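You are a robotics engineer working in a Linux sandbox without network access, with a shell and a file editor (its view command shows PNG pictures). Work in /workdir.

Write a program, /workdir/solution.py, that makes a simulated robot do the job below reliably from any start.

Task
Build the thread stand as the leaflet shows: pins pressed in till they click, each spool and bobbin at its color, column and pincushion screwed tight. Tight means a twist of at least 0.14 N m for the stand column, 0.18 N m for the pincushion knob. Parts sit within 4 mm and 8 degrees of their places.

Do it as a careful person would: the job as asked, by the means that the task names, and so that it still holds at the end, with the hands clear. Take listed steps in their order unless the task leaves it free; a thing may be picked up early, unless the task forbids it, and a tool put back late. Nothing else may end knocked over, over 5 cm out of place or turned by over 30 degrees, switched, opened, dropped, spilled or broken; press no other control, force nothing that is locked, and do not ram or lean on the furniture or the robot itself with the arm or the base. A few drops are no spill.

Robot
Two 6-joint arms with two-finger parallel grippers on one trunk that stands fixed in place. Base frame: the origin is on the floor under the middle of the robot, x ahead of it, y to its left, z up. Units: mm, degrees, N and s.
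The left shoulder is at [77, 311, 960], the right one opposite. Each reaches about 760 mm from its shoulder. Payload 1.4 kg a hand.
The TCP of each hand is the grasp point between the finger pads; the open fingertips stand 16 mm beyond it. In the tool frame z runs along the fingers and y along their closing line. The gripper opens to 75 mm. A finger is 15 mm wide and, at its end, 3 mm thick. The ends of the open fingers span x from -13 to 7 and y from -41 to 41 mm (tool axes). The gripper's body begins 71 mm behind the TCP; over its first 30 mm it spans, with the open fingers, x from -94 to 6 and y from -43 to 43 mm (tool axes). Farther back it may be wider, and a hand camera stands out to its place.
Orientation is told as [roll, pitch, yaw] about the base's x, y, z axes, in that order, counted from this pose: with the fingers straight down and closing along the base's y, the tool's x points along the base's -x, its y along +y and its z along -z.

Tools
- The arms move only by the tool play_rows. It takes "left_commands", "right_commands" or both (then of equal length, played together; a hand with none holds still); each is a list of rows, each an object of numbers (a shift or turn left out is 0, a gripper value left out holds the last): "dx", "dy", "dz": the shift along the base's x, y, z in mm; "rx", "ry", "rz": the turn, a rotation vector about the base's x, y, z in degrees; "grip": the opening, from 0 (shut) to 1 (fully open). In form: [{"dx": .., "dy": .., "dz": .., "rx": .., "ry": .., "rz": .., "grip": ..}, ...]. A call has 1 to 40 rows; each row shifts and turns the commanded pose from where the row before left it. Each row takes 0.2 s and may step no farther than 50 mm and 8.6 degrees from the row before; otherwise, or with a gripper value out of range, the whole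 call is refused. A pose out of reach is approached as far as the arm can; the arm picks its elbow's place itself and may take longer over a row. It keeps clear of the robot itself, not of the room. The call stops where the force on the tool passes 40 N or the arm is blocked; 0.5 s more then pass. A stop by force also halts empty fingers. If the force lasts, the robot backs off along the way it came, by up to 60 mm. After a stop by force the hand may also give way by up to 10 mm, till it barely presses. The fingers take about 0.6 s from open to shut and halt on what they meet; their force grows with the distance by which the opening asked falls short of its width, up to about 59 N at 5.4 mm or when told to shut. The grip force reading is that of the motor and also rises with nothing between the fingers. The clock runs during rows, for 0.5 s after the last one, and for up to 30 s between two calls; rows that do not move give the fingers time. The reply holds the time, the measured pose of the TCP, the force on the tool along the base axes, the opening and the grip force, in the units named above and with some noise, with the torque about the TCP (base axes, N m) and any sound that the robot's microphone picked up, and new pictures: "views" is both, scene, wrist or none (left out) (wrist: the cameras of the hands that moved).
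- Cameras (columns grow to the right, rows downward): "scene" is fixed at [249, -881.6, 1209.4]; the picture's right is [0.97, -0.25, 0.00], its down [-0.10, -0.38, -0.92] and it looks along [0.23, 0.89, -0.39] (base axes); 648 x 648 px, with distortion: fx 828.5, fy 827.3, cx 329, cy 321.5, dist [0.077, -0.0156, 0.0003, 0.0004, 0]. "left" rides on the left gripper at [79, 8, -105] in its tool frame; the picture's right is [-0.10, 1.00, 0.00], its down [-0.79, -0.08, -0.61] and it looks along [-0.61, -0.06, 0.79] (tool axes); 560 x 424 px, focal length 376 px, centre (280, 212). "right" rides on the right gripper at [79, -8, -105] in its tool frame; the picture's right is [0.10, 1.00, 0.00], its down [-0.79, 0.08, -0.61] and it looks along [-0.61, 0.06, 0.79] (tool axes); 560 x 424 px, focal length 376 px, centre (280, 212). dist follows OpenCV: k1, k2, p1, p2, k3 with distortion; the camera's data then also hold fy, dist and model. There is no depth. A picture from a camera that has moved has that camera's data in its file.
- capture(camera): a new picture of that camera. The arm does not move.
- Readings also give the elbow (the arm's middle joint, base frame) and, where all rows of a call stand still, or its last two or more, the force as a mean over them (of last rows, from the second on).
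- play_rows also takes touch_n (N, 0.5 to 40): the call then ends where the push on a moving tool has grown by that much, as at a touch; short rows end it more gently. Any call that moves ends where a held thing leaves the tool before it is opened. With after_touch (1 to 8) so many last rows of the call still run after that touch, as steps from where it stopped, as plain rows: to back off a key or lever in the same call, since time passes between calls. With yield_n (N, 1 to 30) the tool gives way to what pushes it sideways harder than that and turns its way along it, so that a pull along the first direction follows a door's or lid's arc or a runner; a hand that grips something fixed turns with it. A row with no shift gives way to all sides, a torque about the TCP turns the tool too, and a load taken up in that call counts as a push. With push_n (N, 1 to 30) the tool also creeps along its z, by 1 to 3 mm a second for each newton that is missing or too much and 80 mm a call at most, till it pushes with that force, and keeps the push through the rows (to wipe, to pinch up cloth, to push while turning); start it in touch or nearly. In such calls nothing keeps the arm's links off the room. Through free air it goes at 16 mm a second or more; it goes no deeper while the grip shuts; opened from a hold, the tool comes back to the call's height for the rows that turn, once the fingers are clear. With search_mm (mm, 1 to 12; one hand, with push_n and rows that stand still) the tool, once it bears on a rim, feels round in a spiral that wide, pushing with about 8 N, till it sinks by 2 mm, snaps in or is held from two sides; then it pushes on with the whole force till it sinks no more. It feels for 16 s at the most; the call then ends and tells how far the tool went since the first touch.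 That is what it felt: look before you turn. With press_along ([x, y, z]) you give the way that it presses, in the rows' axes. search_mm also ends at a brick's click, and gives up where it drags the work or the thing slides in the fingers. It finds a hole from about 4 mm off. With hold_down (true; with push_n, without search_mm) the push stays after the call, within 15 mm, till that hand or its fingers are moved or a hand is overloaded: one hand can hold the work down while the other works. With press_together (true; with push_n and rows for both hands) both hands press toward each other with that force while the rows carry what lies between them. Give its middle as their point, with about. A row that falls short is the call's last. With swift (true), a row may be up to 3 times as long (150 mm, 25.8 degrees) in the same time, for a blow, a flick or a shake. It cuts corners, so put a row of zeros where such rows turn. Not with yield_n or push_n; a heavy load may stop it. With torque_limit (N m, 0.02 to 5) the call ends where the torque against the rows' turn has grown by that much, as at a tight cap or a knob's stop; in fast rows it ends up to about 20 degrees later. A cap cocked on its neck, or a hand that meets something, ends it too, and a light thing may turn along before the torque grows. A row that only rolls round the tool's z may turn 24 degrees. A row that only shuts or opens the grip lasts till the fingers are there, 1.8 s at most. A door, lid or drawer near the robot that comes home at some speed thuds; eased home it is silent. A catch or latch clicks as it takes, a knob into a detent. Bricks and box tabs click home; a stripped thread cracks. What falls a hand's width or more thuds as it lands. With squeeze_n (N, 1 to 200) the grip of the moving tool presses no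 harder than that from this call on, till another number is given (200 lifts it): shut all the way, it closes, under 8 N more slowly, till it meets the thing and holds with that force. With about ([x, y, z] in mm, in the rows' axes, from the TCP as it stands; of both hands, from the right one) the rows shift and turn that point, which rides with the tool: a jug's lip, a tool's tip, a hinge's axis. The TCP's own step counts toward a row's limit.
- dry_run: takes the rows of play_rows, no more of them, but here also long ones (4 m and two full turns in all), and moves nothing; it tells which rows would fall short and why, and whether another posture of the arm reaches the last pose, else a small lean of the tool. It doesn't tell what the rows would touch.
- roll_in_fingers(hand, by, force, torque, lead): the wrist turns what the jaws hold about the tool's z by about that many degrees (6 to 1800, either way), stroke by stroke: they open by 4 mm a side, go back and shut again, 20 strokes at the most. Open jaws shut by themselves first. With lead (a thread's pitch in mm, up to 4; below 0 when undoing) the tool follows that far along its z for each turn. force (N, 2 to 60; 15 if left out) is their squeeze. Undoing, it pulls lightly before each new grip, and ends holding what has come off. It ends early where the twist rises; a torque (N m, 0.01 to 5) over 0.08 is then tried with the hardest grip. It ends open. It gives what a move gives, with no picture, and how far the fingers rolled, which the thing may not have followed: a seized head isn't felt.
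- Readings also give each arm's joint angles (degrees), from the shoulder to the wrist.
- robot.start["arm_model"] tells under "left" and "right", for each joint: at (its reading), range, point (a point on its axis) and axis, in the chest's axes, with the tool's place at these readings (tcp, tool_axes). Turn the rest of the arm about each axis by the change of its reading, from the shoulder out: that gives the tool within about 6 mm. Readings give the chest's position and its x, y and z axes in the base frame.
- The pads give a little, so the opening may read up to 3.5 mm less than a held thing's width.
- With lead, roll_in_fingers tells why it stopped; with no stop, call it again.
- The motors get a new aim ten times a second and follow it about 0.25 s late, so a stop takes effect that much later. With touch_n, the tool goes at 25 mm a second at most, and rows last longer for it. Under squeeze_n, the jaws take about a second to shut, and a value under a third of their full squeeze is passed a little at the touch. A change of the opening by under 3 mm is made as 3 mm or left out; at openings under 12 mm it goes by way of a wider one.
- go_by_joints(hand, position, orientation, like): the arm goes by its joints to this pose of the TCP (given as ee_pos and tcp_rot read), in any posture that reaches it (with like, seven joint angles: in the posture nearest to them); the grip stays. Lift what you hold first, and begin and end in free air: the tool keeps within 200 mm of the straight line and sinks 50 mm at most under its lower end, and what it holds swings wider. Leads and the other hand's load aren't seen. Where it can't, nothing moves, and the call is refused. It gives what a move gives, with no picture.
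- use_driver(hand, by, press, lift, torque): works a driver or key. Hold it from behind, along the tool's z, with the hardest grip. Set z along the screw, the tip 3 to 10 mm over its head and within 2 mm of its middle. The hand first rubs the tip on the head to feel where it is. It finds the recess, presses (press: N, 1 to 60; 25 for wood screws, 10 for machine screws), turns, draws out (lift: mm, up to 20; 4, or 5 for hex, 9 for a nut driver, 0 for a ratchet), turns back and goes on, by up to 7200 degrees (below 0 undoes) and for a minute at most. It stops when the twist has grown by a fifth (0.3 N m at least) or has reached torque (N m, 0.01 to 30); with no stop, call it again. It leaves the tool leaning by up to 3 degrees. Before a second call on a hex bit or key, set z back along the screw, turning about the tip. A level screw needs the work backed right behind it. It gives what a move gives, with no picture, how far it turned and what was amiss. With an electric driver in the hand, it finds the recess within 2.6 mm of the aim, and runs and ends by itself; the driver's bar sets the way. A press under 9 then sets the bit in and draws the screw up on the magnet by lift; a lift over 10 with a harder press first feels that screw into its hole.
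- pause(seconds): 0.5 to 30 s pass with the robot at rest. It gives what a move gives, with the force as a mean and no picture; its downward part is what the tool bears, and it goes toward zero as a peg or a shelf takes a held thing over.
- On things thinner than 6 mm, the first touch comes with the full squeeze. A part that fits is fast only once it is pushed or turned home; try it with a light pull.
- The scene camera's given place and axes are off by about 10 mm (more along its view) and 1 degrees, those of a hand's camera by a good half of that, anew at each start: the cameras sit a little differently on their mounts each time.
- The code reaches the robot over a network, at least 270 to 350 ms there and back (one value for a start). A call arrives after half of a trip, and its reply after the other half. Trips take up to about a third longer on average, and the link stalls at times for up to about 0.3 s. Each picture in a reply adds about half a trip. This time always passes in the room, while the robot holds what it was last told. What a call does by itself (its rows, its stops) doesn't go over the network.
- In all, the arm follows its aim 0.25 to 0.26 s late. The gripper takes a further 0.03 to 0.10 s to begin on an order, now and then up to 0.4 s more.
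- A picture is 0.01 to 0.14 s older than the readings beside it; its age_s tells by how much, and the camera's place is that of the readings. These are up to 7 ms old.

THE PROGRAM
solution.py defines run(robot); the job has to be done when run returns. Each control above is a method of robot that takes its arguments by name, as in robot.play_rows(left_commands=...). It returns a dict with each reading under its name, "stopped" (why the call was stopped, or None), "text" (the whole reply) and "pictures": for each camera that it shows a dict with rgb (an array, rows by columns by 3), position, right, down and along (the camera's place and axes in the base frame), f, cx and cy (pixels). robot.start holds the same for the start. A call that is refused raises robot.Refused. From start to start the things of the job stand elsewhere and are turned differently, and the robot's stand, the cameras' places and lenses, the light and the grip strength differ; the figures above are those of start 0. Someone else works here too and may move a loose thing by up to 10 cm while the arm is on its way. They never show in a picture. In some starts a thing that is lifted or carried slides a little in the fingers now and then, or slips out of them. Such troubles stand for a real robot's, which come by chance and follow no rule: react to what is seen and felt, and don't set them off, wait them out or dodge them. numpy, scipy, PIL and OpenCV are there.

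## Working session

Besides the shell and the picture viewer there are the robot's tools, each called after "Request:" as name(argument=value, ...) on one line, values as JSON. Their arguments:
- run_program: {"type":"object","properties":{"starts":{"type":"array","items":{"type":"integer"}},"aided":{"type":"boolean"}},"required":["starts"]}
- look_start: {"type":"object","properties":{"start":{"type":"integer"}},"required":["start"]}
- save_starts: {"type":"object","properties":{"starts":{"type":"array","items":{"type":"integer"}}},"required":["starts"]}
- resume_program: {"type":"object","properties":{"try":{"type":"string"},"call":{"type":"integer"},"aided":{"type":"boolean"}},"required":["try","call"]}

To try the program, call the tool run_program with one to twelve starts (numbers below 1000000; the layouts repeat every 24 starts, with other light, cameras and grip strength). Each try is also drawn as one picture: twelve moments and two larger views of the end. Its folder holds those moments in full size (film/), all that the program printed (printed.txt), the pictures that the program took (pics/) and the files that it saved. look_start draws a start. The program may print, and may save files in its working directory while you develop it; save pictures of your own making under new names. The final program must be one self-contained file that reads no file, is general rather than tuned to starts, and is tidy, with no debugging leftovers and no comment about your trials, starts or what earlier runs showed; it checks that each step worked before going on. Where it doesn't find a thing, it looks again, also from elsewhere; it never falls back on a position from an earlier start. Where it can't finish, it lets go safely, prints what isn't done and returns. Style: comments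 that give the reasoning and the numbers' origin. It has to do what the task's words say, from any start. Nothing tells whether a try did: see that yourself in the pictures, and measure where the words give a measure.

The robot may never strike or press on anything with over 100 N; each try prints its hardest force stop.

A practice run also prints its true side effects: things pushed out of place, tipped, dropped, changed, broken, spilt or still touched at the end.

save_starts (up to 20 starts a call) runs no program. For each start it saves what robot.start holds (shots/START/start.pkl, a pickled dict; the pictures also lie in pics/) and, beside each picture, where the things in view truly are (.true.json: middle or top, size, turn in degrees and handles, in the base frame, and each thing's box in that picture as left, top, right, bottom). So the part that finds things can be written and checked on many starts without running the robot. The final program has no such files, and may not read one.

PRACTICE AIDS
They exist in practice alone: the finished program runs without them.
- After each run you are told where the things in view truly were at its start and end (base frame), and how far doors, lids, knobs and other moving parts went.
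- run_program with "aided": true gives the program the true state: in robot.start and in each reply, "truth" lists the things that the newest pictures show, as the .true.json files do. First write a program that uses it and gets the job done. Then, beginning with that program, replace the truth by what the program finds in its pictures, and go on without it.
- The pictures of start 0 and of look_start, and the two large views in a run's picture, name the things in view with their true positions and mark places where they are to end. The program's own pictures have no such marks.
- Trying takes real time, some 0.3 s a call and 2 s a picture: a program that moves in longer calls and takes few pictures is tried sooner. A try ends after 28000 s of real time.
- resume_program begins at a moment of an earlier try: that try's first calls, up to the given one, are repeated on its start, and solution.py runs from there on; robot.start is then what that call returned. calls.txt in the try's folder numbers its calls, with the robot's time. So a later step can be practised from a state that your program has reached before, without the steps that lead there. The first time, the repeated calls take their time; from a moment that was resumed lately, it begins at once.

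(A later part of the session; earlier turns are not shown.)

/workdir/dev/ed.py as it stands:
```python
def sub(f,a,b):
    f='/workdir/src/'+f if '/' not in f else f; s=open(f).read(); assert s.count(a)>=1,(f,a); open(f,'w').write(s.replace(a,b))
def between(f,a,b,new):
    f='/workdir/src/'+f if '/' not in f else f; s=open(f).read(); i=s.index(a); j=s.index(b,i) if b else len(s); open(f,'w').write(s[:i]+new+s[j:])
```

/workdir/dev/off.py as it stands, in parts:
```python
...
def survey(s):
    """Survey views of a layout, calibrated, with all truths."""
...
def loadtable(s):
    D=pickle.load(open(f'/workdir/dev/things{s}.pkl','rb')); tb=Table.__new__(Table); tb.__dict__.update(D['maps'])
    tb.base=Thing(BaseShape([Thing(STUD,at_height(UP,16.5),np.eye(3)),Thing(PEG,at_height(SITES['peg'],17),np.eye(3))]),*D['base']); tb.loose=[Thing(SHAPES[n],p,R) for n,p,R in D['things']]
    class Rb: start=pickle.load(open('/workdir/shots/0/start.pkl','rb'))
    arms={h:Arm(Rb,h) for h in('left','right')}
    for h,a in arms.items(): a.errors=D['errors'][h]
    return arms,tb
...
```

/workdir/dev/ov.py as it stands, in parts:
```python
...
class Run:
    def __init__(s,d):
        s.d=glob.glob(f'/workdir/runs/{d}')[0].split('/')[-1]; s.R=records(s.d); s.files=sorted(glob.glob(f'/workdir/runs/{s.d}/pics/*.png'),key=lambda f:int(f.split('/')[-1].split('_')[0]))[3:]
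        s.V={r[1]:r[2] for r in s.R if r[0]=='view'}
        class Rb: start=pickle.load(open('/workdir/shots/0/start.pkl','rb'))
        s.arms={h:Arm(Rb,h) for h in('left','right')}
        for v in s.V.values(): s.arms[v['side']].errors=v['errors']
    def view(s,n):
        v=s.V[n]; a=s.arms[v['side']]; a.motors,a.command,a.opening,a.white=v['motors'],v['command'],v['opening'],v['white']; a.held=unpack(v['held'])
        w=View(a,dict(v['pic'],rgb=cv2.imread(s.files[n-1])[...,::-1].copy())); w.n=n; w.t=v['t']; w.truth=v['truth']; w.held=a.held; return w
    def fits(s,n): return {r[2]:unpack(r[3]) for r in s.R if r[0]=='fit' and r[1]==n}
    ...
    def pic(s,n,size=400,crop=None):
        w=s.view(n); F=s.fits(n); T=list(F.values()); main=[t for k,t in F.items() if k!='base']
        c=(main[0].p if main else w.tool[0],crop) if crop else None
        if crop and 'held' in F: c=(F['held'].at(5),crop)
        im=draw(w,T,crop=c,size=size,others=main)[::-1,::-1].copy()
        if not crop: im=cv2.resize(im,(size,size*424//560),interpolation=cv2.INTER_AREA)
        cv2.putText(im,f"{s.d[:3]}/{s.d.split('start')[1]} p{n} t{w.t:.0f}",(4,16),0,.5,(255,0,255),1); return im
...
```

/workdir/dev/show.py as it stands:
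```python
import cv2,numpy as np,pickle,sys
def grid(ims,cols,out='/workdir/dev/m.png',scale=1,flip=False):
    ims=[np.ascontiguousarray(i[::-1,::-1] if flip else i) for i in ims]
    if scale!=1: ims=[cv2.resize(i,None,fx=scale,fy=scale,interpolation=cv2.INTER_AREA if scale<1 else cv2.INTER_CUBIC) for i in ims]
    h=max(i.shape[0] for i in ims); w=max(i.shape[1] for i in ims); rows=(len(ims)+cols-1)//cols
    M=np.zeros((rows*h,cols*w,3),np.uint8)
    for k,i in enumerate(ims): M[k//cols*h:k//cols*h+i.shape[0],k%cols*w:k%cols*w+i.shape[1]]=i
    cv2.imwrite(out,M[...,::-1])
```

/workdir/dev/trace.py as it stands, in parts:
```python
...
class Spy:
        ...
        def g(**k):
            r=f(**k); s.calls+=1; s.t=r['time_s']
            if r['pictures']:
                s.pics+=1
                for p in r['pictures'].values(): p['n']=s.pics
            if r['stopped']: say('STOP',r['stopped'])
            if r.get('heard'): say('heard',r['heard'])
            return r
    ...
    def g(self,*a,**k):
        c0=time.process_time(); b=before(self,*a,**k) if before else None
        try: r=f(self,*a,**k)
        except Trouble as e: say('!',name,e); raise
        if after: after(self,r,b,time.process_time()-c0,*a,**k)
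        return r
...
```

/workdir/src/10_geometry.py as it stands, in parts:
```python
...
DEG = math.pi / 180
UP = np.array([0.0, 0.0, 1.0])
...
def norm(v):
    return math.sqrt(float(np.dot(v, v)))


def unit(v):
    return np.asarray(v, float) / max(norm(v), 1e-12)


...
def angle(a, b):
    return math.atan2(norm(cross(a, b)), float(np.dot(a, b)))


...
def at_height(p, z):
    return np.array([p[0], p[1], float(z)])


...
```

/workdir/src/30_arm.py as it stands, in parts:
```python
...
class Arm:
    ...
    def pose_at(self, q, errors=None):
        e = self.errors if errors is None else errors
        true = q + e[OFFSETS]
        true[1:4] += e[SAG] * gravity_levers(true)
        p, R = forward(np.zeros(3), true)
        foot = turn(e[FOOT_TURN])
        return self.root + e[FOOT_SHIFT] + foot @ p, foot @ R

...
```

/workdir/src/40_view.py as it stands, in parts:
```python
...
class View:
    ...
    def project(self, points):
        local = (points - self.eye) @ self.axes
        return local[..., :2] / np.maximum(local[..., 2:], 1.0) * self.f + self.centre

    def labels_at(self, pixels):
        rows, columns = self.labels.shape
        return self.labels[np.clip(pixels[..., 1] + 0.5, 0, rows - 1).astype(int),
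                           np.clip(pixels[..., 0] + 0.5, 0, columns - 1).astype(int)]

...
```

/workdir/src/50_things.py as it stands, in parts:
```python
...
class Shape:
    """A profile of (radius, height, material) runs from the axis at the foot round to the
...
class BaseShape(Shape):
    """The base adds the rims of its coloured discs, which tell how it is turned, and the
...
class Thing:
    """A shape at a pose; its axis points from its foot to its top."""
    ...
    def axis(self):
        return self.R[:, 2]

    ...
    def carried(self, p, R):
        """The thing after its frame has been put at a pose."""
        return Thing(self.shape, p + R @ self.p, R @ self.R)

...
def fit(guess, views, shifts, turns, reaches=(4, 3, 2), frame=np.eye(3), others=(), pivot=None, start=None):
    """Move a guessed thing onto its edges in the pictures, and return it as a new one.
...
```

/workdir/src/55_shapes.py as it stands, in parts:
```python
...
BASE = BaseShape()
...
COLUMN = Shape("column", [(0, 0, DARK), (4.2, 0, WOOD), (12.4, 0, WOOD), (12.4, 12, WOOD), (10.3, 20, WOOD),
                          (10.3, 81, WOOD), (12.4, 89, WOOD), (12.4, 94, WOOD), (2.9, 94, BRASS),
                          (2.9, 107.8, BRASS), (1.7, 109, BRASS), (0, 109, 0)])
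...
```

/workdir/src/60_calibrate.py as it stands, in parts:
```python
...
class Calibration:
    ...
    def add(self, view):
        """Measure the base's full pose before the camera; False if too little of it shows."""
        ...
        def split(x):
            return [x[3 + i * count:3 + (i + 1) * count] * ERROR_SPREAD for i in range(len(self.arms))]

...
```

View /workdir/dev/m.png

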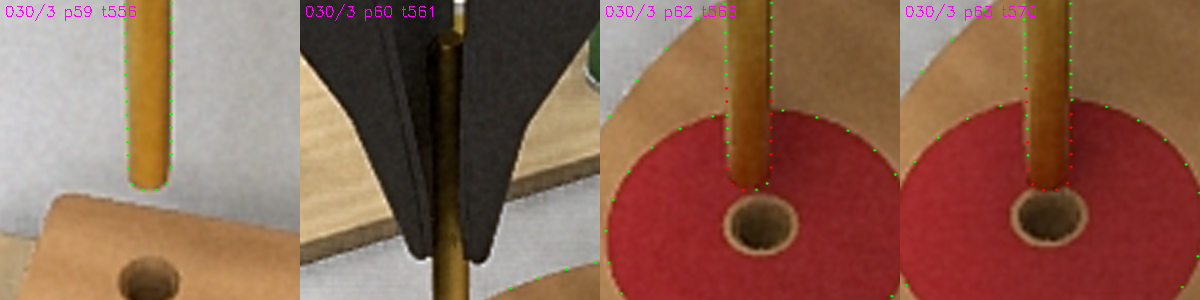

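```bash
cd /workdir/dev; python - <<'E'
from ed import *
sub('/workdir/dev/ov.py',"        w=s.view(n); F=s.fits(n);","        if n not in s.V: return cv2.resize(cv2.imread(s.files[n-1])[::-1,::-1,::-1],(size,size*424//560),interpolation=cv2.INTER_AREA)\n        w=s.view(n); F=s.fits(n);")
from ov import *
a,b,c=Run('031_start1'),Run('031_start3'),Run('031_start9')
grid([a.pic(40,380),a.pic(41,380),b.pic(64,380),b.pic(89,380),c.pic(77,380),c.pic(81,380),c.pic(82,380),c.pic(83,380)],4)
E
grep -B3 -A1 "press" ../runs/031_start[349]/out.txt | grep -E "press|sink|heard" | cut -c1-130 | head -30
```

```text
../runs/031_start3/out.txt- 520 c202 p63 heard snap
../runs/031_start3/out.txt: 520 c202 p63 press True 4 F [ 0.2 -0.6 14.8]
../runs/031_start3/out.txt- 581 c235 p73 heard snap
../runs/031_start3/out.txt: 581 c235 p73 press True 4 F [ 0.5  0.9 16. ]
../runs/031_start4/out.txt: 579 c227 p63 ! press the right arm was stopped: stopped in row 2 (right hand): the arm was blocked; th
../runs/031_start4/out.txt- 941 c475 p102 heard snap
../runs/031_start4/out.txt: 941 c475 p102 press True 4 F [-0.9 -0.8 13.6]
../runs/031_start4/out.txt-1244 c589 p162 heard snap
../runs/031_start4/out.txt:1244 c589 p162 press True 4 F [-0.4  2.6 15.5]
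../runs/031_start9/out.txt: 620 c263 p68 ! press the right arm was stopped: stopped in row 2 (right hand): the arm was blocked; th
../runs/031_start9/out.txt: 724 c327 p82 press False 12 F [ 2.6  2.3 10.8]
../runs/031_start9/out.txt- 727 c329 p82 heard thud
../runs/031_start9/out.txt: 842 c396 p98 ! press the right arm was stopped: stopped in row 2 (right hand): the arm was blocked; th
```

View /workdir/dev/m.png

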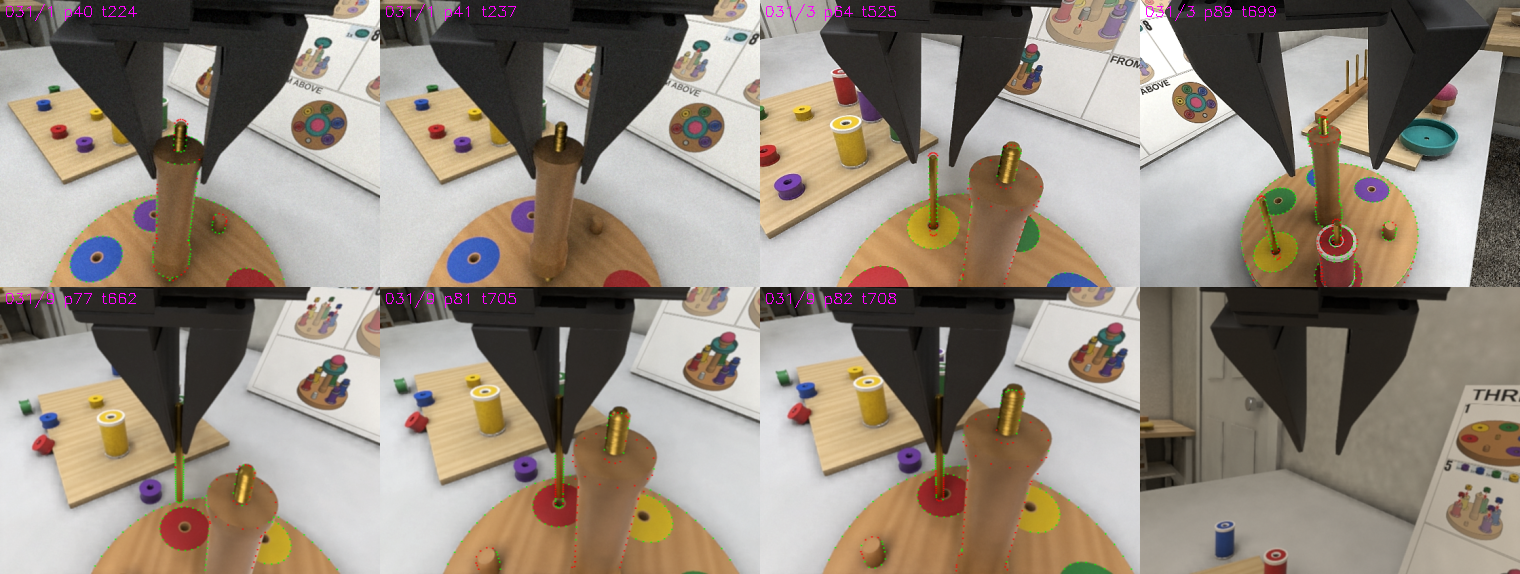

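```bash
cd /workdir/dev; python - <<'E'
from ov import *
a,c,b=Run('031_start4'),Run('031_start9'),Run('031_start3')
grid([a.pic(n,250,14) for n in(62,63,101,102,161,162)]+[c.pic(n,250,14) for n in(67,68,81,82,97,98)]+[b.pic(n,250,14) for n in(62,63,72,73)]+[a.pic(64,250),c.pic(69,250)],6)
for r,n in((c,82),(c,84),(a,63),(a,64),(c,68),(c,69)):
    if n in r.V: print(n,r.V[n]['motors']/DEG,(r.V[n]['command']-r.V[n]['motors'])/DEG)
r=Run('031_start1')
for n in (40,41):
    w=r.view(n); g=w.held.carried(*w.tool); p,R=w.tool; f=fit(g,[w],(.6,.6,.8),(3,3,2),(6,4,3,2),frame=R,pivot=p); print(n,w.arm.white,f.p-g.p,f.support,f.evidence,w.opening)
E
grep -E "sink|inserted" ../runs/031_start4/out.txt | cut -c1-100 | head -14
```

```text
82 [43.43 50.83 64.33 45.36  0.86 -1.86] [ 0.24  1.3  -1.1   0.35  0.2  -0.42]
84 [  8.53  53.73  62.81  70.19  -7.08 -35.7 ] [-0.1  -2.02  0.46  1.12 -0.68 -0.61]
63 [43.42 46.11 72.67 40.86  1.83 -8.14] [-0.35  2.64 -0.88 -0.39  0.18 -0.34]
68 [42.21 48.13 69.42 40.36  0.6  -2.21] [-0.18  1.79 -0.42  0.28 -0.53 -0.44]
40 [165. 160. 150.] [-1.63  0.58 -0.54] 0.6124025580999184 60.015450693792005 22.8
41 [164. 159. 149.] [-0.57  0.22 -0.67] 0.2998118588933281 29.381562171546157 22.8
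 270 c84 p40   sink 7.9: [-0.9 -0.4 -9.1] in 5 F [-3.2 -2.7  0.7]
 271 c85 p41 inserted column left 7.6 of 13.0
 273 c86 p41   sink 7.6: [-0.2  0.  -0.5] in 1 F [-4.1 -2.5  1.6]
 564 c215 p62   sink 8.8: [-0.8 -1.4 -8.4] in 7 F [-5.  -4.1  3.8]
 565 c216 p63 inserted pin left 6.9 of 10.1
 590 c231 p65   sink 3.9: [-2.8  0.2 -6.3] in 1 F [-0.3 -0.4  2.1]
 676 c283 p76   sink 9.0: [-0.9 -0.9 -5.1] in 5 F [-3.1 -3.   5.5]
 729 c321 p81   sink 9.9: [-1.9 -1.5 -6.7] in 5 F [-0.8  0.7  6. ]
 768 c349 p86   sink 10.3: [-1.3 -0.5 -7. ] in 5 F [-2.9 -1.4  6.2]
 822 c388 p91   sink 6.5: [-0.4 -0.3 -4.2] in 7 F [-1.4 -1.8  5.3]
 877 c428 p96   sink 9.4: [-1.6 -0.4 -5.3] in 5 F [-2.3 -2.6  6.8]
 935 c470 p101   sink 9.8: [-1.5 -0.  -9.1] in 7 F [-1.1 -1.3  4.5]
 936 c471 p102 inserted pin left 7.4 of 10.1
1238 c584 p161   sink 5.5: [-1.9 -1.7 -5.7] in 5 F [-2.6 -1.8  3.3]
```

View /workdir/dev/m.png

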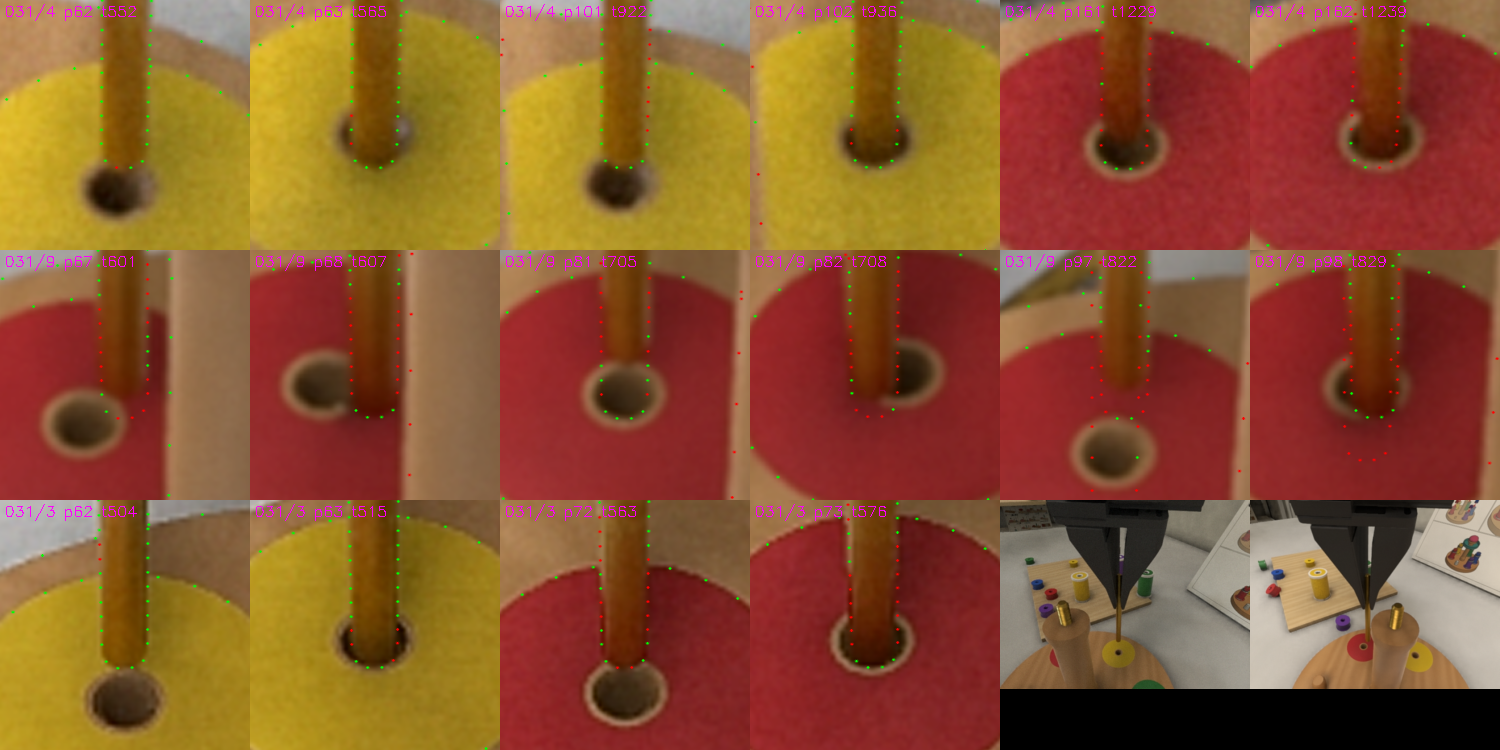

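```bash
cd /workdir/dev; cat > t4.py <<'E'
from ov import *
TN={'spool':'embroidery spool','bobbin':'bobbin','dish':'notions dish','thimble':'thimble','pin':'spool pin','column':'stand column','pincushion':'pincushion knob'}
for d in sys.argv[1:]:
    r=Run(d); last=None
    for n,v in r.V.items():
        F=r.fits(n); T=v['truth'] or []
        for k,t in F.items():
            if k not in('held','reach4') : continue
            tr=sorted([x for x in T if x['name']==TN[t.shape.name.split()[-1]]],key=lambda x:norm(x['centre']-t.p))
            if not tr or norm(tr[0]['centre']-t.p)>25: continue
            b=[x for x in T if 'base' in x['name']]
            if k=='reach4': print('\n',d[4:],n,t.shape.name,'rest dz %.1f'%(t.p[2]-tr[0]['centre'][2]),end=' | '); c=0
            elif 'base' in F and b:
                e=(t.p-F['base'].p)-(np.array(tr[0]['centre'])-at_height(b[0]['centre'],760)); a=r.arms[v['side']]; R=a.pose_at(v['motors'])[1]; o=unit(at_height(-R[:,0],0)); c+=1
                if c<5: print('%.1f,%.1f,%.1f'%(e@o,e@R[:,1],e[2]),end='  ')
E
python t4.py 031_start3 031_start4 031_start9; cat > t5.py <<'E'
from off import *
TN={'spool':'embroidery spool','bobbin':'bobbin','dish':'notions dish'}
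E={}
for s in (0,1,3,5,9,13,15,22):
    arms,views,base,T=survey(s); tb=loadtable(s)[1]; o=[]
    for t in tb.loose:
        k=t.shape.name.split()[-1]
        if k not in TN or abs(t.axis[2])<.97: continue
        tr=sorted([x for x in T if x['name']==TN[k]],key=lambda x:norm(x['p']-t.p))[0]
        if norm(tr['p']-t.p)>15: continue
        vs=sorted([w for w in views if not w.labels_at(w.project(t.p))&HIDDEN],key=lambda w:norm(w.eye-t.p))[:8]
        f=fit(t,vs,(5,5,20),(.1,.1,.1),(4,3,2,2)); z=sum(tr['foot_top_z'])/2; E.setdefault(k,[]).append(f.p[2]-z); o.append('%s%.1f'%(k[0],f.p[2]-z))
    H=[]
    for h in(18,20,21,22,23,24):
        sh=BaseShape(); Shape.__init__(sh,'b',[(0,0,0),(82,.3,WOOD),(82,h,WOOD),(0,h,0)]); b=Thing(sh,at_height(base.p,770-h/2),base.R)
        H.append(sum(fit(b,[w],(3,3,3),(1,1,1),(3,2,2)).evidence for w in views if w.tag=='base'))
    print(s,' '.join(o),np.array(H).astype(int))
print({k:(np.mean(v).round(2),np.std(v).round(2)) for k,v in E.items()})
E
echo; python t5.py
```

```text
 start3 58 pin rest dz -1.0 | -0.1,1.2,-1.4  -0.5,1.2,-2.2  -0.0,1.0,-1.4  -0.2,1.1,-1.7  
 start3 68 pin rest dz 0.4 | -2.3,0.4,-0.2  -2.2,0.3,0.0  -1.3,0.4,-0.2  -1.9,0.3,-0.6  
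 start3 78 red spool rest dz 0.2 | -0.6,-0.9,-0.4  -1.5,-0.6,-1.1  -1.0,-0.3,-0.6  -0.4,-0.3,-1.1  
 start3 93 red bobbin rest dz -1.1 | -1.0,-1.1,-0.8  -0.9,-0.4,-1.1  -0.6,-0.8,-0.8  -0.4,-0.7,-0.7  
 start3 137 dish rest dz -0.6 | 0.3,-0.2,-1.7  -0.4,-0.6,-0.9  -0.2,-0.2,-1.1  0.2,0.3,-1.5  
 start4 58 pin rest dz -1.9 | 1.9,-1.3,-4.8  2.5,-1.4,-4.5  1.4,-1.8,-3.8  2.0,-1.0,-4.7  
 start4 70 pin rest dz -0.9 | -0.8,-1.8,-0.6  -0.4,-1.8,-0.3  -2.1,-1.8,0.6  -0.7,-1.8,-0.2  
 start4 155 pin rest dz -0.6 | 0.3,-1.3,-0.9  -1.0,-1.3,0.6  -1.5,-1.3,0.4  -1.4,-1.9,-0.1  
 start4 173 red spool rest dz 0.1 | 0.1,1.9,-1.3  -1.0,1.2,-0.8  -0.3,1.7,-1.2  -0.1,1.4,-1.7  
 start4 185 red bobbin rest dz -1.3 | 2.4,0.6,-2.0  2.5,0.5,-2.3  2.2,0.7,-2.6  2.8,0.6,-2.9  
 start4 293 dish rest dz -1.4 | 0.3,-1.8,-1.4  -0.4,-1.4,-1.2  0.4,-1.0,-0.8  -0.4,-1.3,-0.5  
 start9 61 pin rest dz -1.1 | 1.8,0.0,-2.8  1.9,0.3,-3.2  -0.5,-0.6,-2.9  1.0,0.3,-4.2  
 start9 75 pin rest dz -0.7 | 0.8,-0.5,-3.6  -0.7,-0.2,-2.1  0.3,-0.1,-4.1  -0.1,-0.3,-5.3  
 start9 112 pin rest dz 2.4 | 
0 d-1.2 s-1.2 s-1.1 s-1.1 s-1.3 b-1.7 b-1.3 b-1.3 b-1.5 b-2.0 [1876 1892 1878 1863 1855 1850]
1 d-1.6 s-0.7 s-1.0 s-1.0 s-0.5 s-0.6 b-1.6 b-1.4 b-1.3 b-1.5 b-1.7 [1739 1747 1739 1731 1725 1724]
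3 d-0.9 s-1.2 s-1.4 s-1.2 s-1.2 s-0.9 b-1.7 b-1.5 b-1.6 b-1.6 b-1.9 [1827 1832 1828 1817 1810 1807]
5 d-1.3 s-1.6 s-1.4 s-1.5 s-2.1 s-1.7 b-2.0 b-1.6 b-1.7 b-1.7 b-2.0 [1208 1234 1218 1188 1171 1166]
9 d-1.0 s-2.0 s-1.5 s-1.3 s-1.9 s-1.3 b-1.7 b-2.0 b-2.2 [2319 2413 2369 2313 2287 2284]
13 d-0.8 s-1.5 s-1.4 s-0.9 s-0.5 s-1.1 b-2.1 b-2.1 b-1.2 b-2.3 b-1.9 [2275 2344 2299 2258 2240 2232]
15 d-1.2 s-1.5 s-1.4 s-1.7 s-1.4 s-1.6 b-2.3 b-2.2 b-2.1 b-2.2 b-2.0 [2318 2446 2388 2326 2296 2289]
22 d-1.2 s-1.3 s-1.4 s-1.4 s-1.1 s-1.4 b-2.0 b-1.6 b-1.8 b-1.9 b-1.9 [2336 2428 2380 2334 2311 2301]
{'dish': (np.float64(-1.14), np.float64(0.23)), 'spool': (np.float64(-1.3), np.float64(0.36)), 'bobbin': (np.float64(-1.79), np.float64(0.3))}
```

```bash
cd /workdir/dev; cat > t6.py <<'E'
from ov import *
for d,ns in (('031_start4',range(57,64)),('031_start9',range(60,69)),('031_start3',range(57,64))):
    r=Run(d)
    for n in ns:
        if n not in r.V: continue
        F=r.fits(n); t=F.get('held') or F.get('reach4') or F.get('reach3'); v=r.V[n]
        if t is None: continue
        tr=sorted([x for x in v['truth'] if x['name']=='spool pin'],key=lambda x:norm(x['centre']-t.p))[0]; w=r.view(n)
        print(d[4:],n,'bel-true',t.p-tr['centre'],'tilt',tr['tilt'],'%.1f'%(angle(t.axis,UP)/DEG),'tcp-pin z %.1f'%(w.tool[0][2]-tr['centre'][2]),'base z',F['base'].p[2].round(1) if 'base' in F else '',((v['command']-v['motors'])/DEG).round(1))
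S=set()
for d in('031_start3','031_start4'):
    for v in Run(d).V.values():
        for x in v['truth'] or []:
            if x['tilt']<2: S.add((x['name'],tuple(x['size']),tuple(x['foot_top_z'])))
import collections; C=collections.Counter((x['name'],tuple(x['size']),tuple(x['foot_top_z'])) for d in('031_start3','031_start4') for v in Run(d).V.values() for x in v['truth'] or [] if x['tilt']<2)
for k,c in sorted(C.items()):
    if c>8: print(k,c)
E
python t6.py
```

```text
start4 57 bel-true [-11.53  -5.22  -1.34] tilt 0 0.4 tcp-pin z 65.2 base z  [ 0.3  1.6 -2.   1.4 -0.4  0.5]
start4 58 bel-true [-11.07  -4.86  -1.86] tilt 0 0.1 tcp-pin z 29.4 base z  [ 0.3  1.6  0.2 -0.3  1.   0.3]
start4 59 bel-true [-10.16  -5.46  -1.21] tilt 0 0.8 tcp-pin z 21.9 base z  [-0.3 -1.5 -1.8  1.4  0.4  0.3]
start4 60 bel-true [-9.51 -1.58 -3.94] tilt 0 1.1 tcp-pin z 19.1 base z 760.9 [ 0.4  1.8 -2.1  1.3  0.7 -0.7]
start4 61 bel-true [-9.59 -2.04 -3.44] tilt 0 1.0 tcp-pin z 19.6 base z 761.0 [-0.6  1.8 -1.4 -0.1  0.6 -0.8]
start4 62 bel-true [-9.79 -2.85 -3.19] tilt 2 0.8 tcp-pin z 19.8 base z 760.6 [-0.5  0.9 -1.2 -0.3  0.4 -0.3]
start4 63 bel-true [-10.98  -2.52  -4.52] tilt 2 1.9 tcp-pin z 18.5 base z 760.2 [-0.4  2.6 -0.9 -0.4  0.2 -0.3]
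start9 60 bel-true [-11.25  -2.65  -1.06] tilt 0 0.3 tcp-pin z 67.0 base z  [ 0.5  1.3 -0.7  0.5 -0.7  1. ]
start9 61 bel-true [-11.22  -2.58  -1.09] tilt 0 0.1 tcp-pin z 31.8 base z  [ 0.5  1.5  0.9 -0.8 -0.5  0.6]
start9 62 bel-true [-10.76  -2.48  -0.76] tilt 1 1.2 tcp-pin z 23.8 base z  [ 0.2 -2.2 -0.9  0.6  0.4  0.5]
start9 63 bel-true [-10.19   0.31  -1.52] tilt 0 0.5 tcp-pin z 23.0 base z 761.2 [ 0.4  1.5 -1.3  1.1  0.6 -0.5]
start9 64 bel-true [-10.48   0.08  -2.26] tilt 1 1.7 tcp-pin z 22.2 base z 760.9 [-0.4  1.9 -0.9  0.   0.6 -0.9]
start9 65 bel-true [-11.8   -1.83  -2.01] tilt 1 4.3 tcp-pin z 22.3 base z 760.8 [ 0.5  0.9 -1.2 -0.3 -0.4 -0.5]
start9 66 bel-true [-10.79  -1.1   -3.44] tilt 1 0.8 tcp-pin z 20.9 base z 760.8 [-0.2 -2.3  0.7 -0.4  0.4 -0.4]
start9 67 bel-true [-10.74  -0.47  -4.98] tilt 1 0.4 tcp-pin z 19.3 base z 759.8 [-0.2 -0.6 -0.8  0.5 -0.7 -0.4]
start9 68 bel-true [-10.37   0.85  -5.61] tilt 0 2.4 tcp-pin z 18.5 base z 760.5 [-0.2  1.8 -0.4  0.3 -0.5 -0.4]
start3 57 bel-true [ 3.46  3.69 -0.81] tilt 0 0.3 tcp-pin z 65.4 base z  [ 0.6  1.5 -1.6  1.  -0.9  0.9]
start3 58 bel-true [ 3.43  3.86 -0.95] tilt 0 0.3 tcp-pin z 29.6 base z  [ 0.7  1.4  0.9 -0.9 -0.9  0.6]
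start3 59 bel-true [ 3.63  3.82 -0.86] tilt 1 1.1 tcp-pin z 22.0 base z  [ 0.6 -2.1 -0.4  0.  -0.4  0.5]
start3 60 bel-true [-0.35  3.73 -1.19] tilt 0 0.1 tcp-pin z 21.6 base z 760.3 [ 0.4  1.4 -1.   0.5  0.7  0.5]
start3 61 bel-true [-0.29  2.96 -1.27] tilt 1 0.4 tcp-pin z 21.6 base z 760.9 [-0.4 -1.3  1.  -0.9  0.7  0.5]
start3 62 bel-true [ 0.11  3.37 -1.04] tilt 1 0.3 tcp-pin z 21.8 base z 760.3 [0.5 0.7 0.6 0.7 0.5 0.5]
start3 63 bel-true [-0.6   3.22 -1.99] tilt 0 0.5 tcp-pin z 20.7 base z 759.7 [0.4 2.3 0.5 0.9 0.6 0.4]
('bobbin', (20.0, 20.0, 12.0), (750.0, 762.0)) 462
('bobbin', (20.0, 20.0, 12.0), (758.0, 770.0)) 2422
('bobbin', (20.0, 20.0, 12.0), (817.0, 829.0)) 367
('embroidery spool', (27.0, 27.0, 45.0), (750.0, 795.0)) 360
('embroidery spool', (27.0, 27.0, 45.0), (758.0, 803.0)) 2497
('embroidery spool', (27.0, 27.0, 45.0), (772.0, 817.0)) 391
('notions dish', (78.0, 78.0, 15.0), (758.0, 773.0)) 417
('notions dish', (78.0, 78.0, 15.0), (867.0, 882.0)) 217
('spool pin', (5.0, 5.0, 75.0), (760.0, 835.0)) 807
('spool pin', (5.0, 5.0, 75.0), (762.0, 837.0)) 586
('thimble', (18.0, 18.0, 22.0), (758.0, 780.0)) 191
('thread stand base', (164.0, 164.0, 35.0), (750.0, 785.0)) 653
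```

```bash
cd /workdir/dev; cat > t7.py <<'E'
from ov import *
ims=[]
for d,ns in (('031_start4',(59,60,62,63,156,157)),('031_start9',(62,63,64,66,67,68))):
    r=Run(d)
    for n in ns:
        w=r.view(n); im=np.clip(w.image**.6*230,0,255).astype(np.uint8)[::-1,::-1]; u,v=np.array([559,423])-w.project(w.tool[0]).astype(int)
        ims.append(cv2.resize(im[v-60:v+125,u-20:u+20],None,fx=3,fy=3,interpolation=cv2.INTER_CUBIC))
        F=r.fits(n)
        if 'base' in F:
            b=F['base']; f=fit(Thing(BASE,b.p,b.R),[w],(6,6,6),(.4,.4,5),(4,3,2,2),others=[F['held'],Thing(COLUMN,b.p+[0,0,65],np.eye(3))]); print(n,b.p,f.p-b.p,'%.2f'%f.support)
grid(ims,12)
E
python t7.py
```

```text
60 [365.33  -7.38 760.9 ] [-0.21  0.11 -0.33] 0.93
62 [364.94  -7.92 760.56] [-0.19 -0.13  0.19] 0.93
63 [364.05  -8.6  760.23] [ 0.06  0.16 -0.62] 0.95
157 [365.5   -7.43 760.68] [ 0.01  0.3  -0.5 ] 0.95
63 [403.53 -16.96 761.25] [ 0.08  0.07 -0.37] 0.98
64 [403.3  -17.45 760.95] [ 0.11  0.14 -0.42] 0.98
66 [403.74 -18.01 760.79] [-0.02  0.03  0.14] 0.98
67 [403.46 -17.45 759.83] [-0.01  0.06  0.07] 0.98
68 [403.34 -17.15 760.46] [-0.03 -0.01  0.02] 0.97
```

View /workdir/dev/m.png

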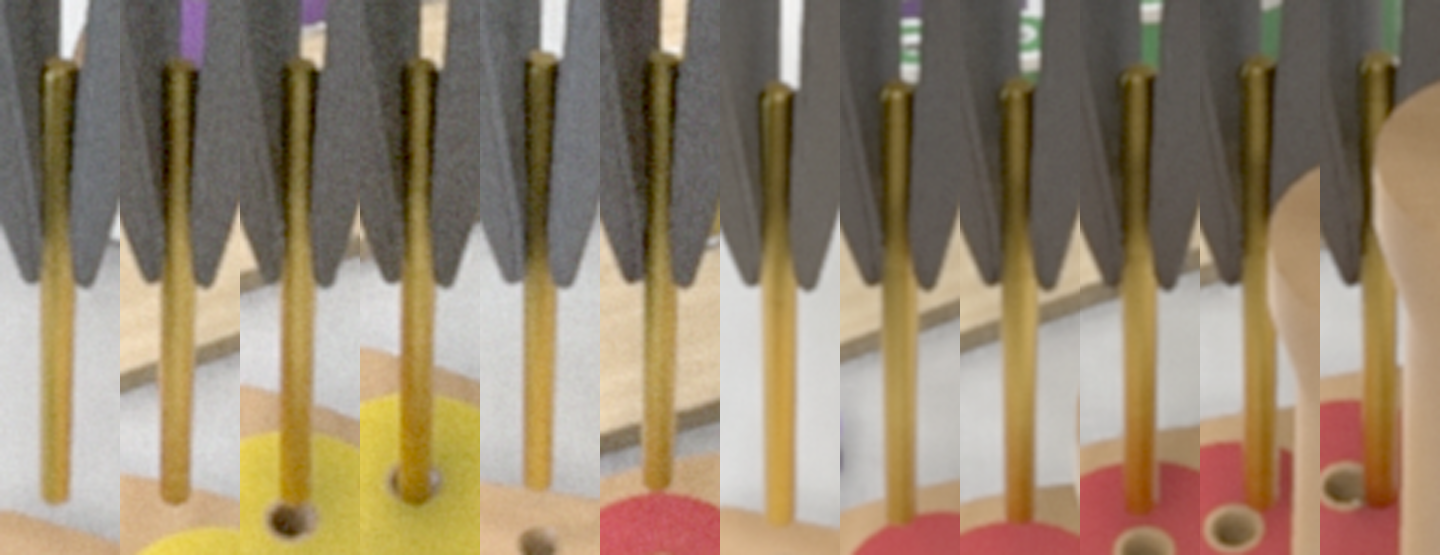

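```bash
cd /workdir; wc -l src/* dev/*.py; du -sh runs
```

```text
   162 src/10_geometry.py
    56 src/20_hand.py
   248 src/30_arm.py
   161 src/40_view.py
   241 src/50_things.py
    33 src/55_shapes.py
   120 src/60_calibrate.py
   199 src/70_table.py
   328 src/75_plan.py
   192 src/80_look.py
   160 src/85_handle.py
   251 src/90_build.py
    24 dev/a1.py
    34 dev/a2.py
    24 dev/alltruth.py
    78 dev/basefit0.py
     5 dev/build.py
    70 dev/cal.py
    34 dev/calib0.py
    27 dev/col.py
    20 dev/d1.py
     8 dev/d2.py
    19 dev/d3.py
     6 dev/d4.py
    22 dev/d5.py
    10 dev/d6.py
     7 dev/d7.py
     7 dev/d8.py
     4 dev/ed.py
    35 dev/h.py
    24 dev/intr.py
    55 dev/k2.py
    34 dev/kin.py
     4 dev/lc.py
     7 dev/lv.py
    12 dev/mont.py
    72 dev/off.py
    35 dev/ov.py
    12 dev/p1.py
    10 dev/rec.py
     8 dev/show.py
    24 dev/sm.py
     8 dev/t1.py
    26 dev/t2.py
     8 dev/t3.py
    15 dev/t4.py
    18 dev/t5.py
    17 dev/t6.py
    11 dev/t7.py
    30 dev/tail.py
    92 dev/trace.py
    12 dev/truths.py
    10 dev/v.py
    19 dev/ws.py
    34 dev/x1.py
    30 dev/x2.py
     3 dev/y1.py
     3 dev/y2.py
  3218 total
1.3G	runs
```

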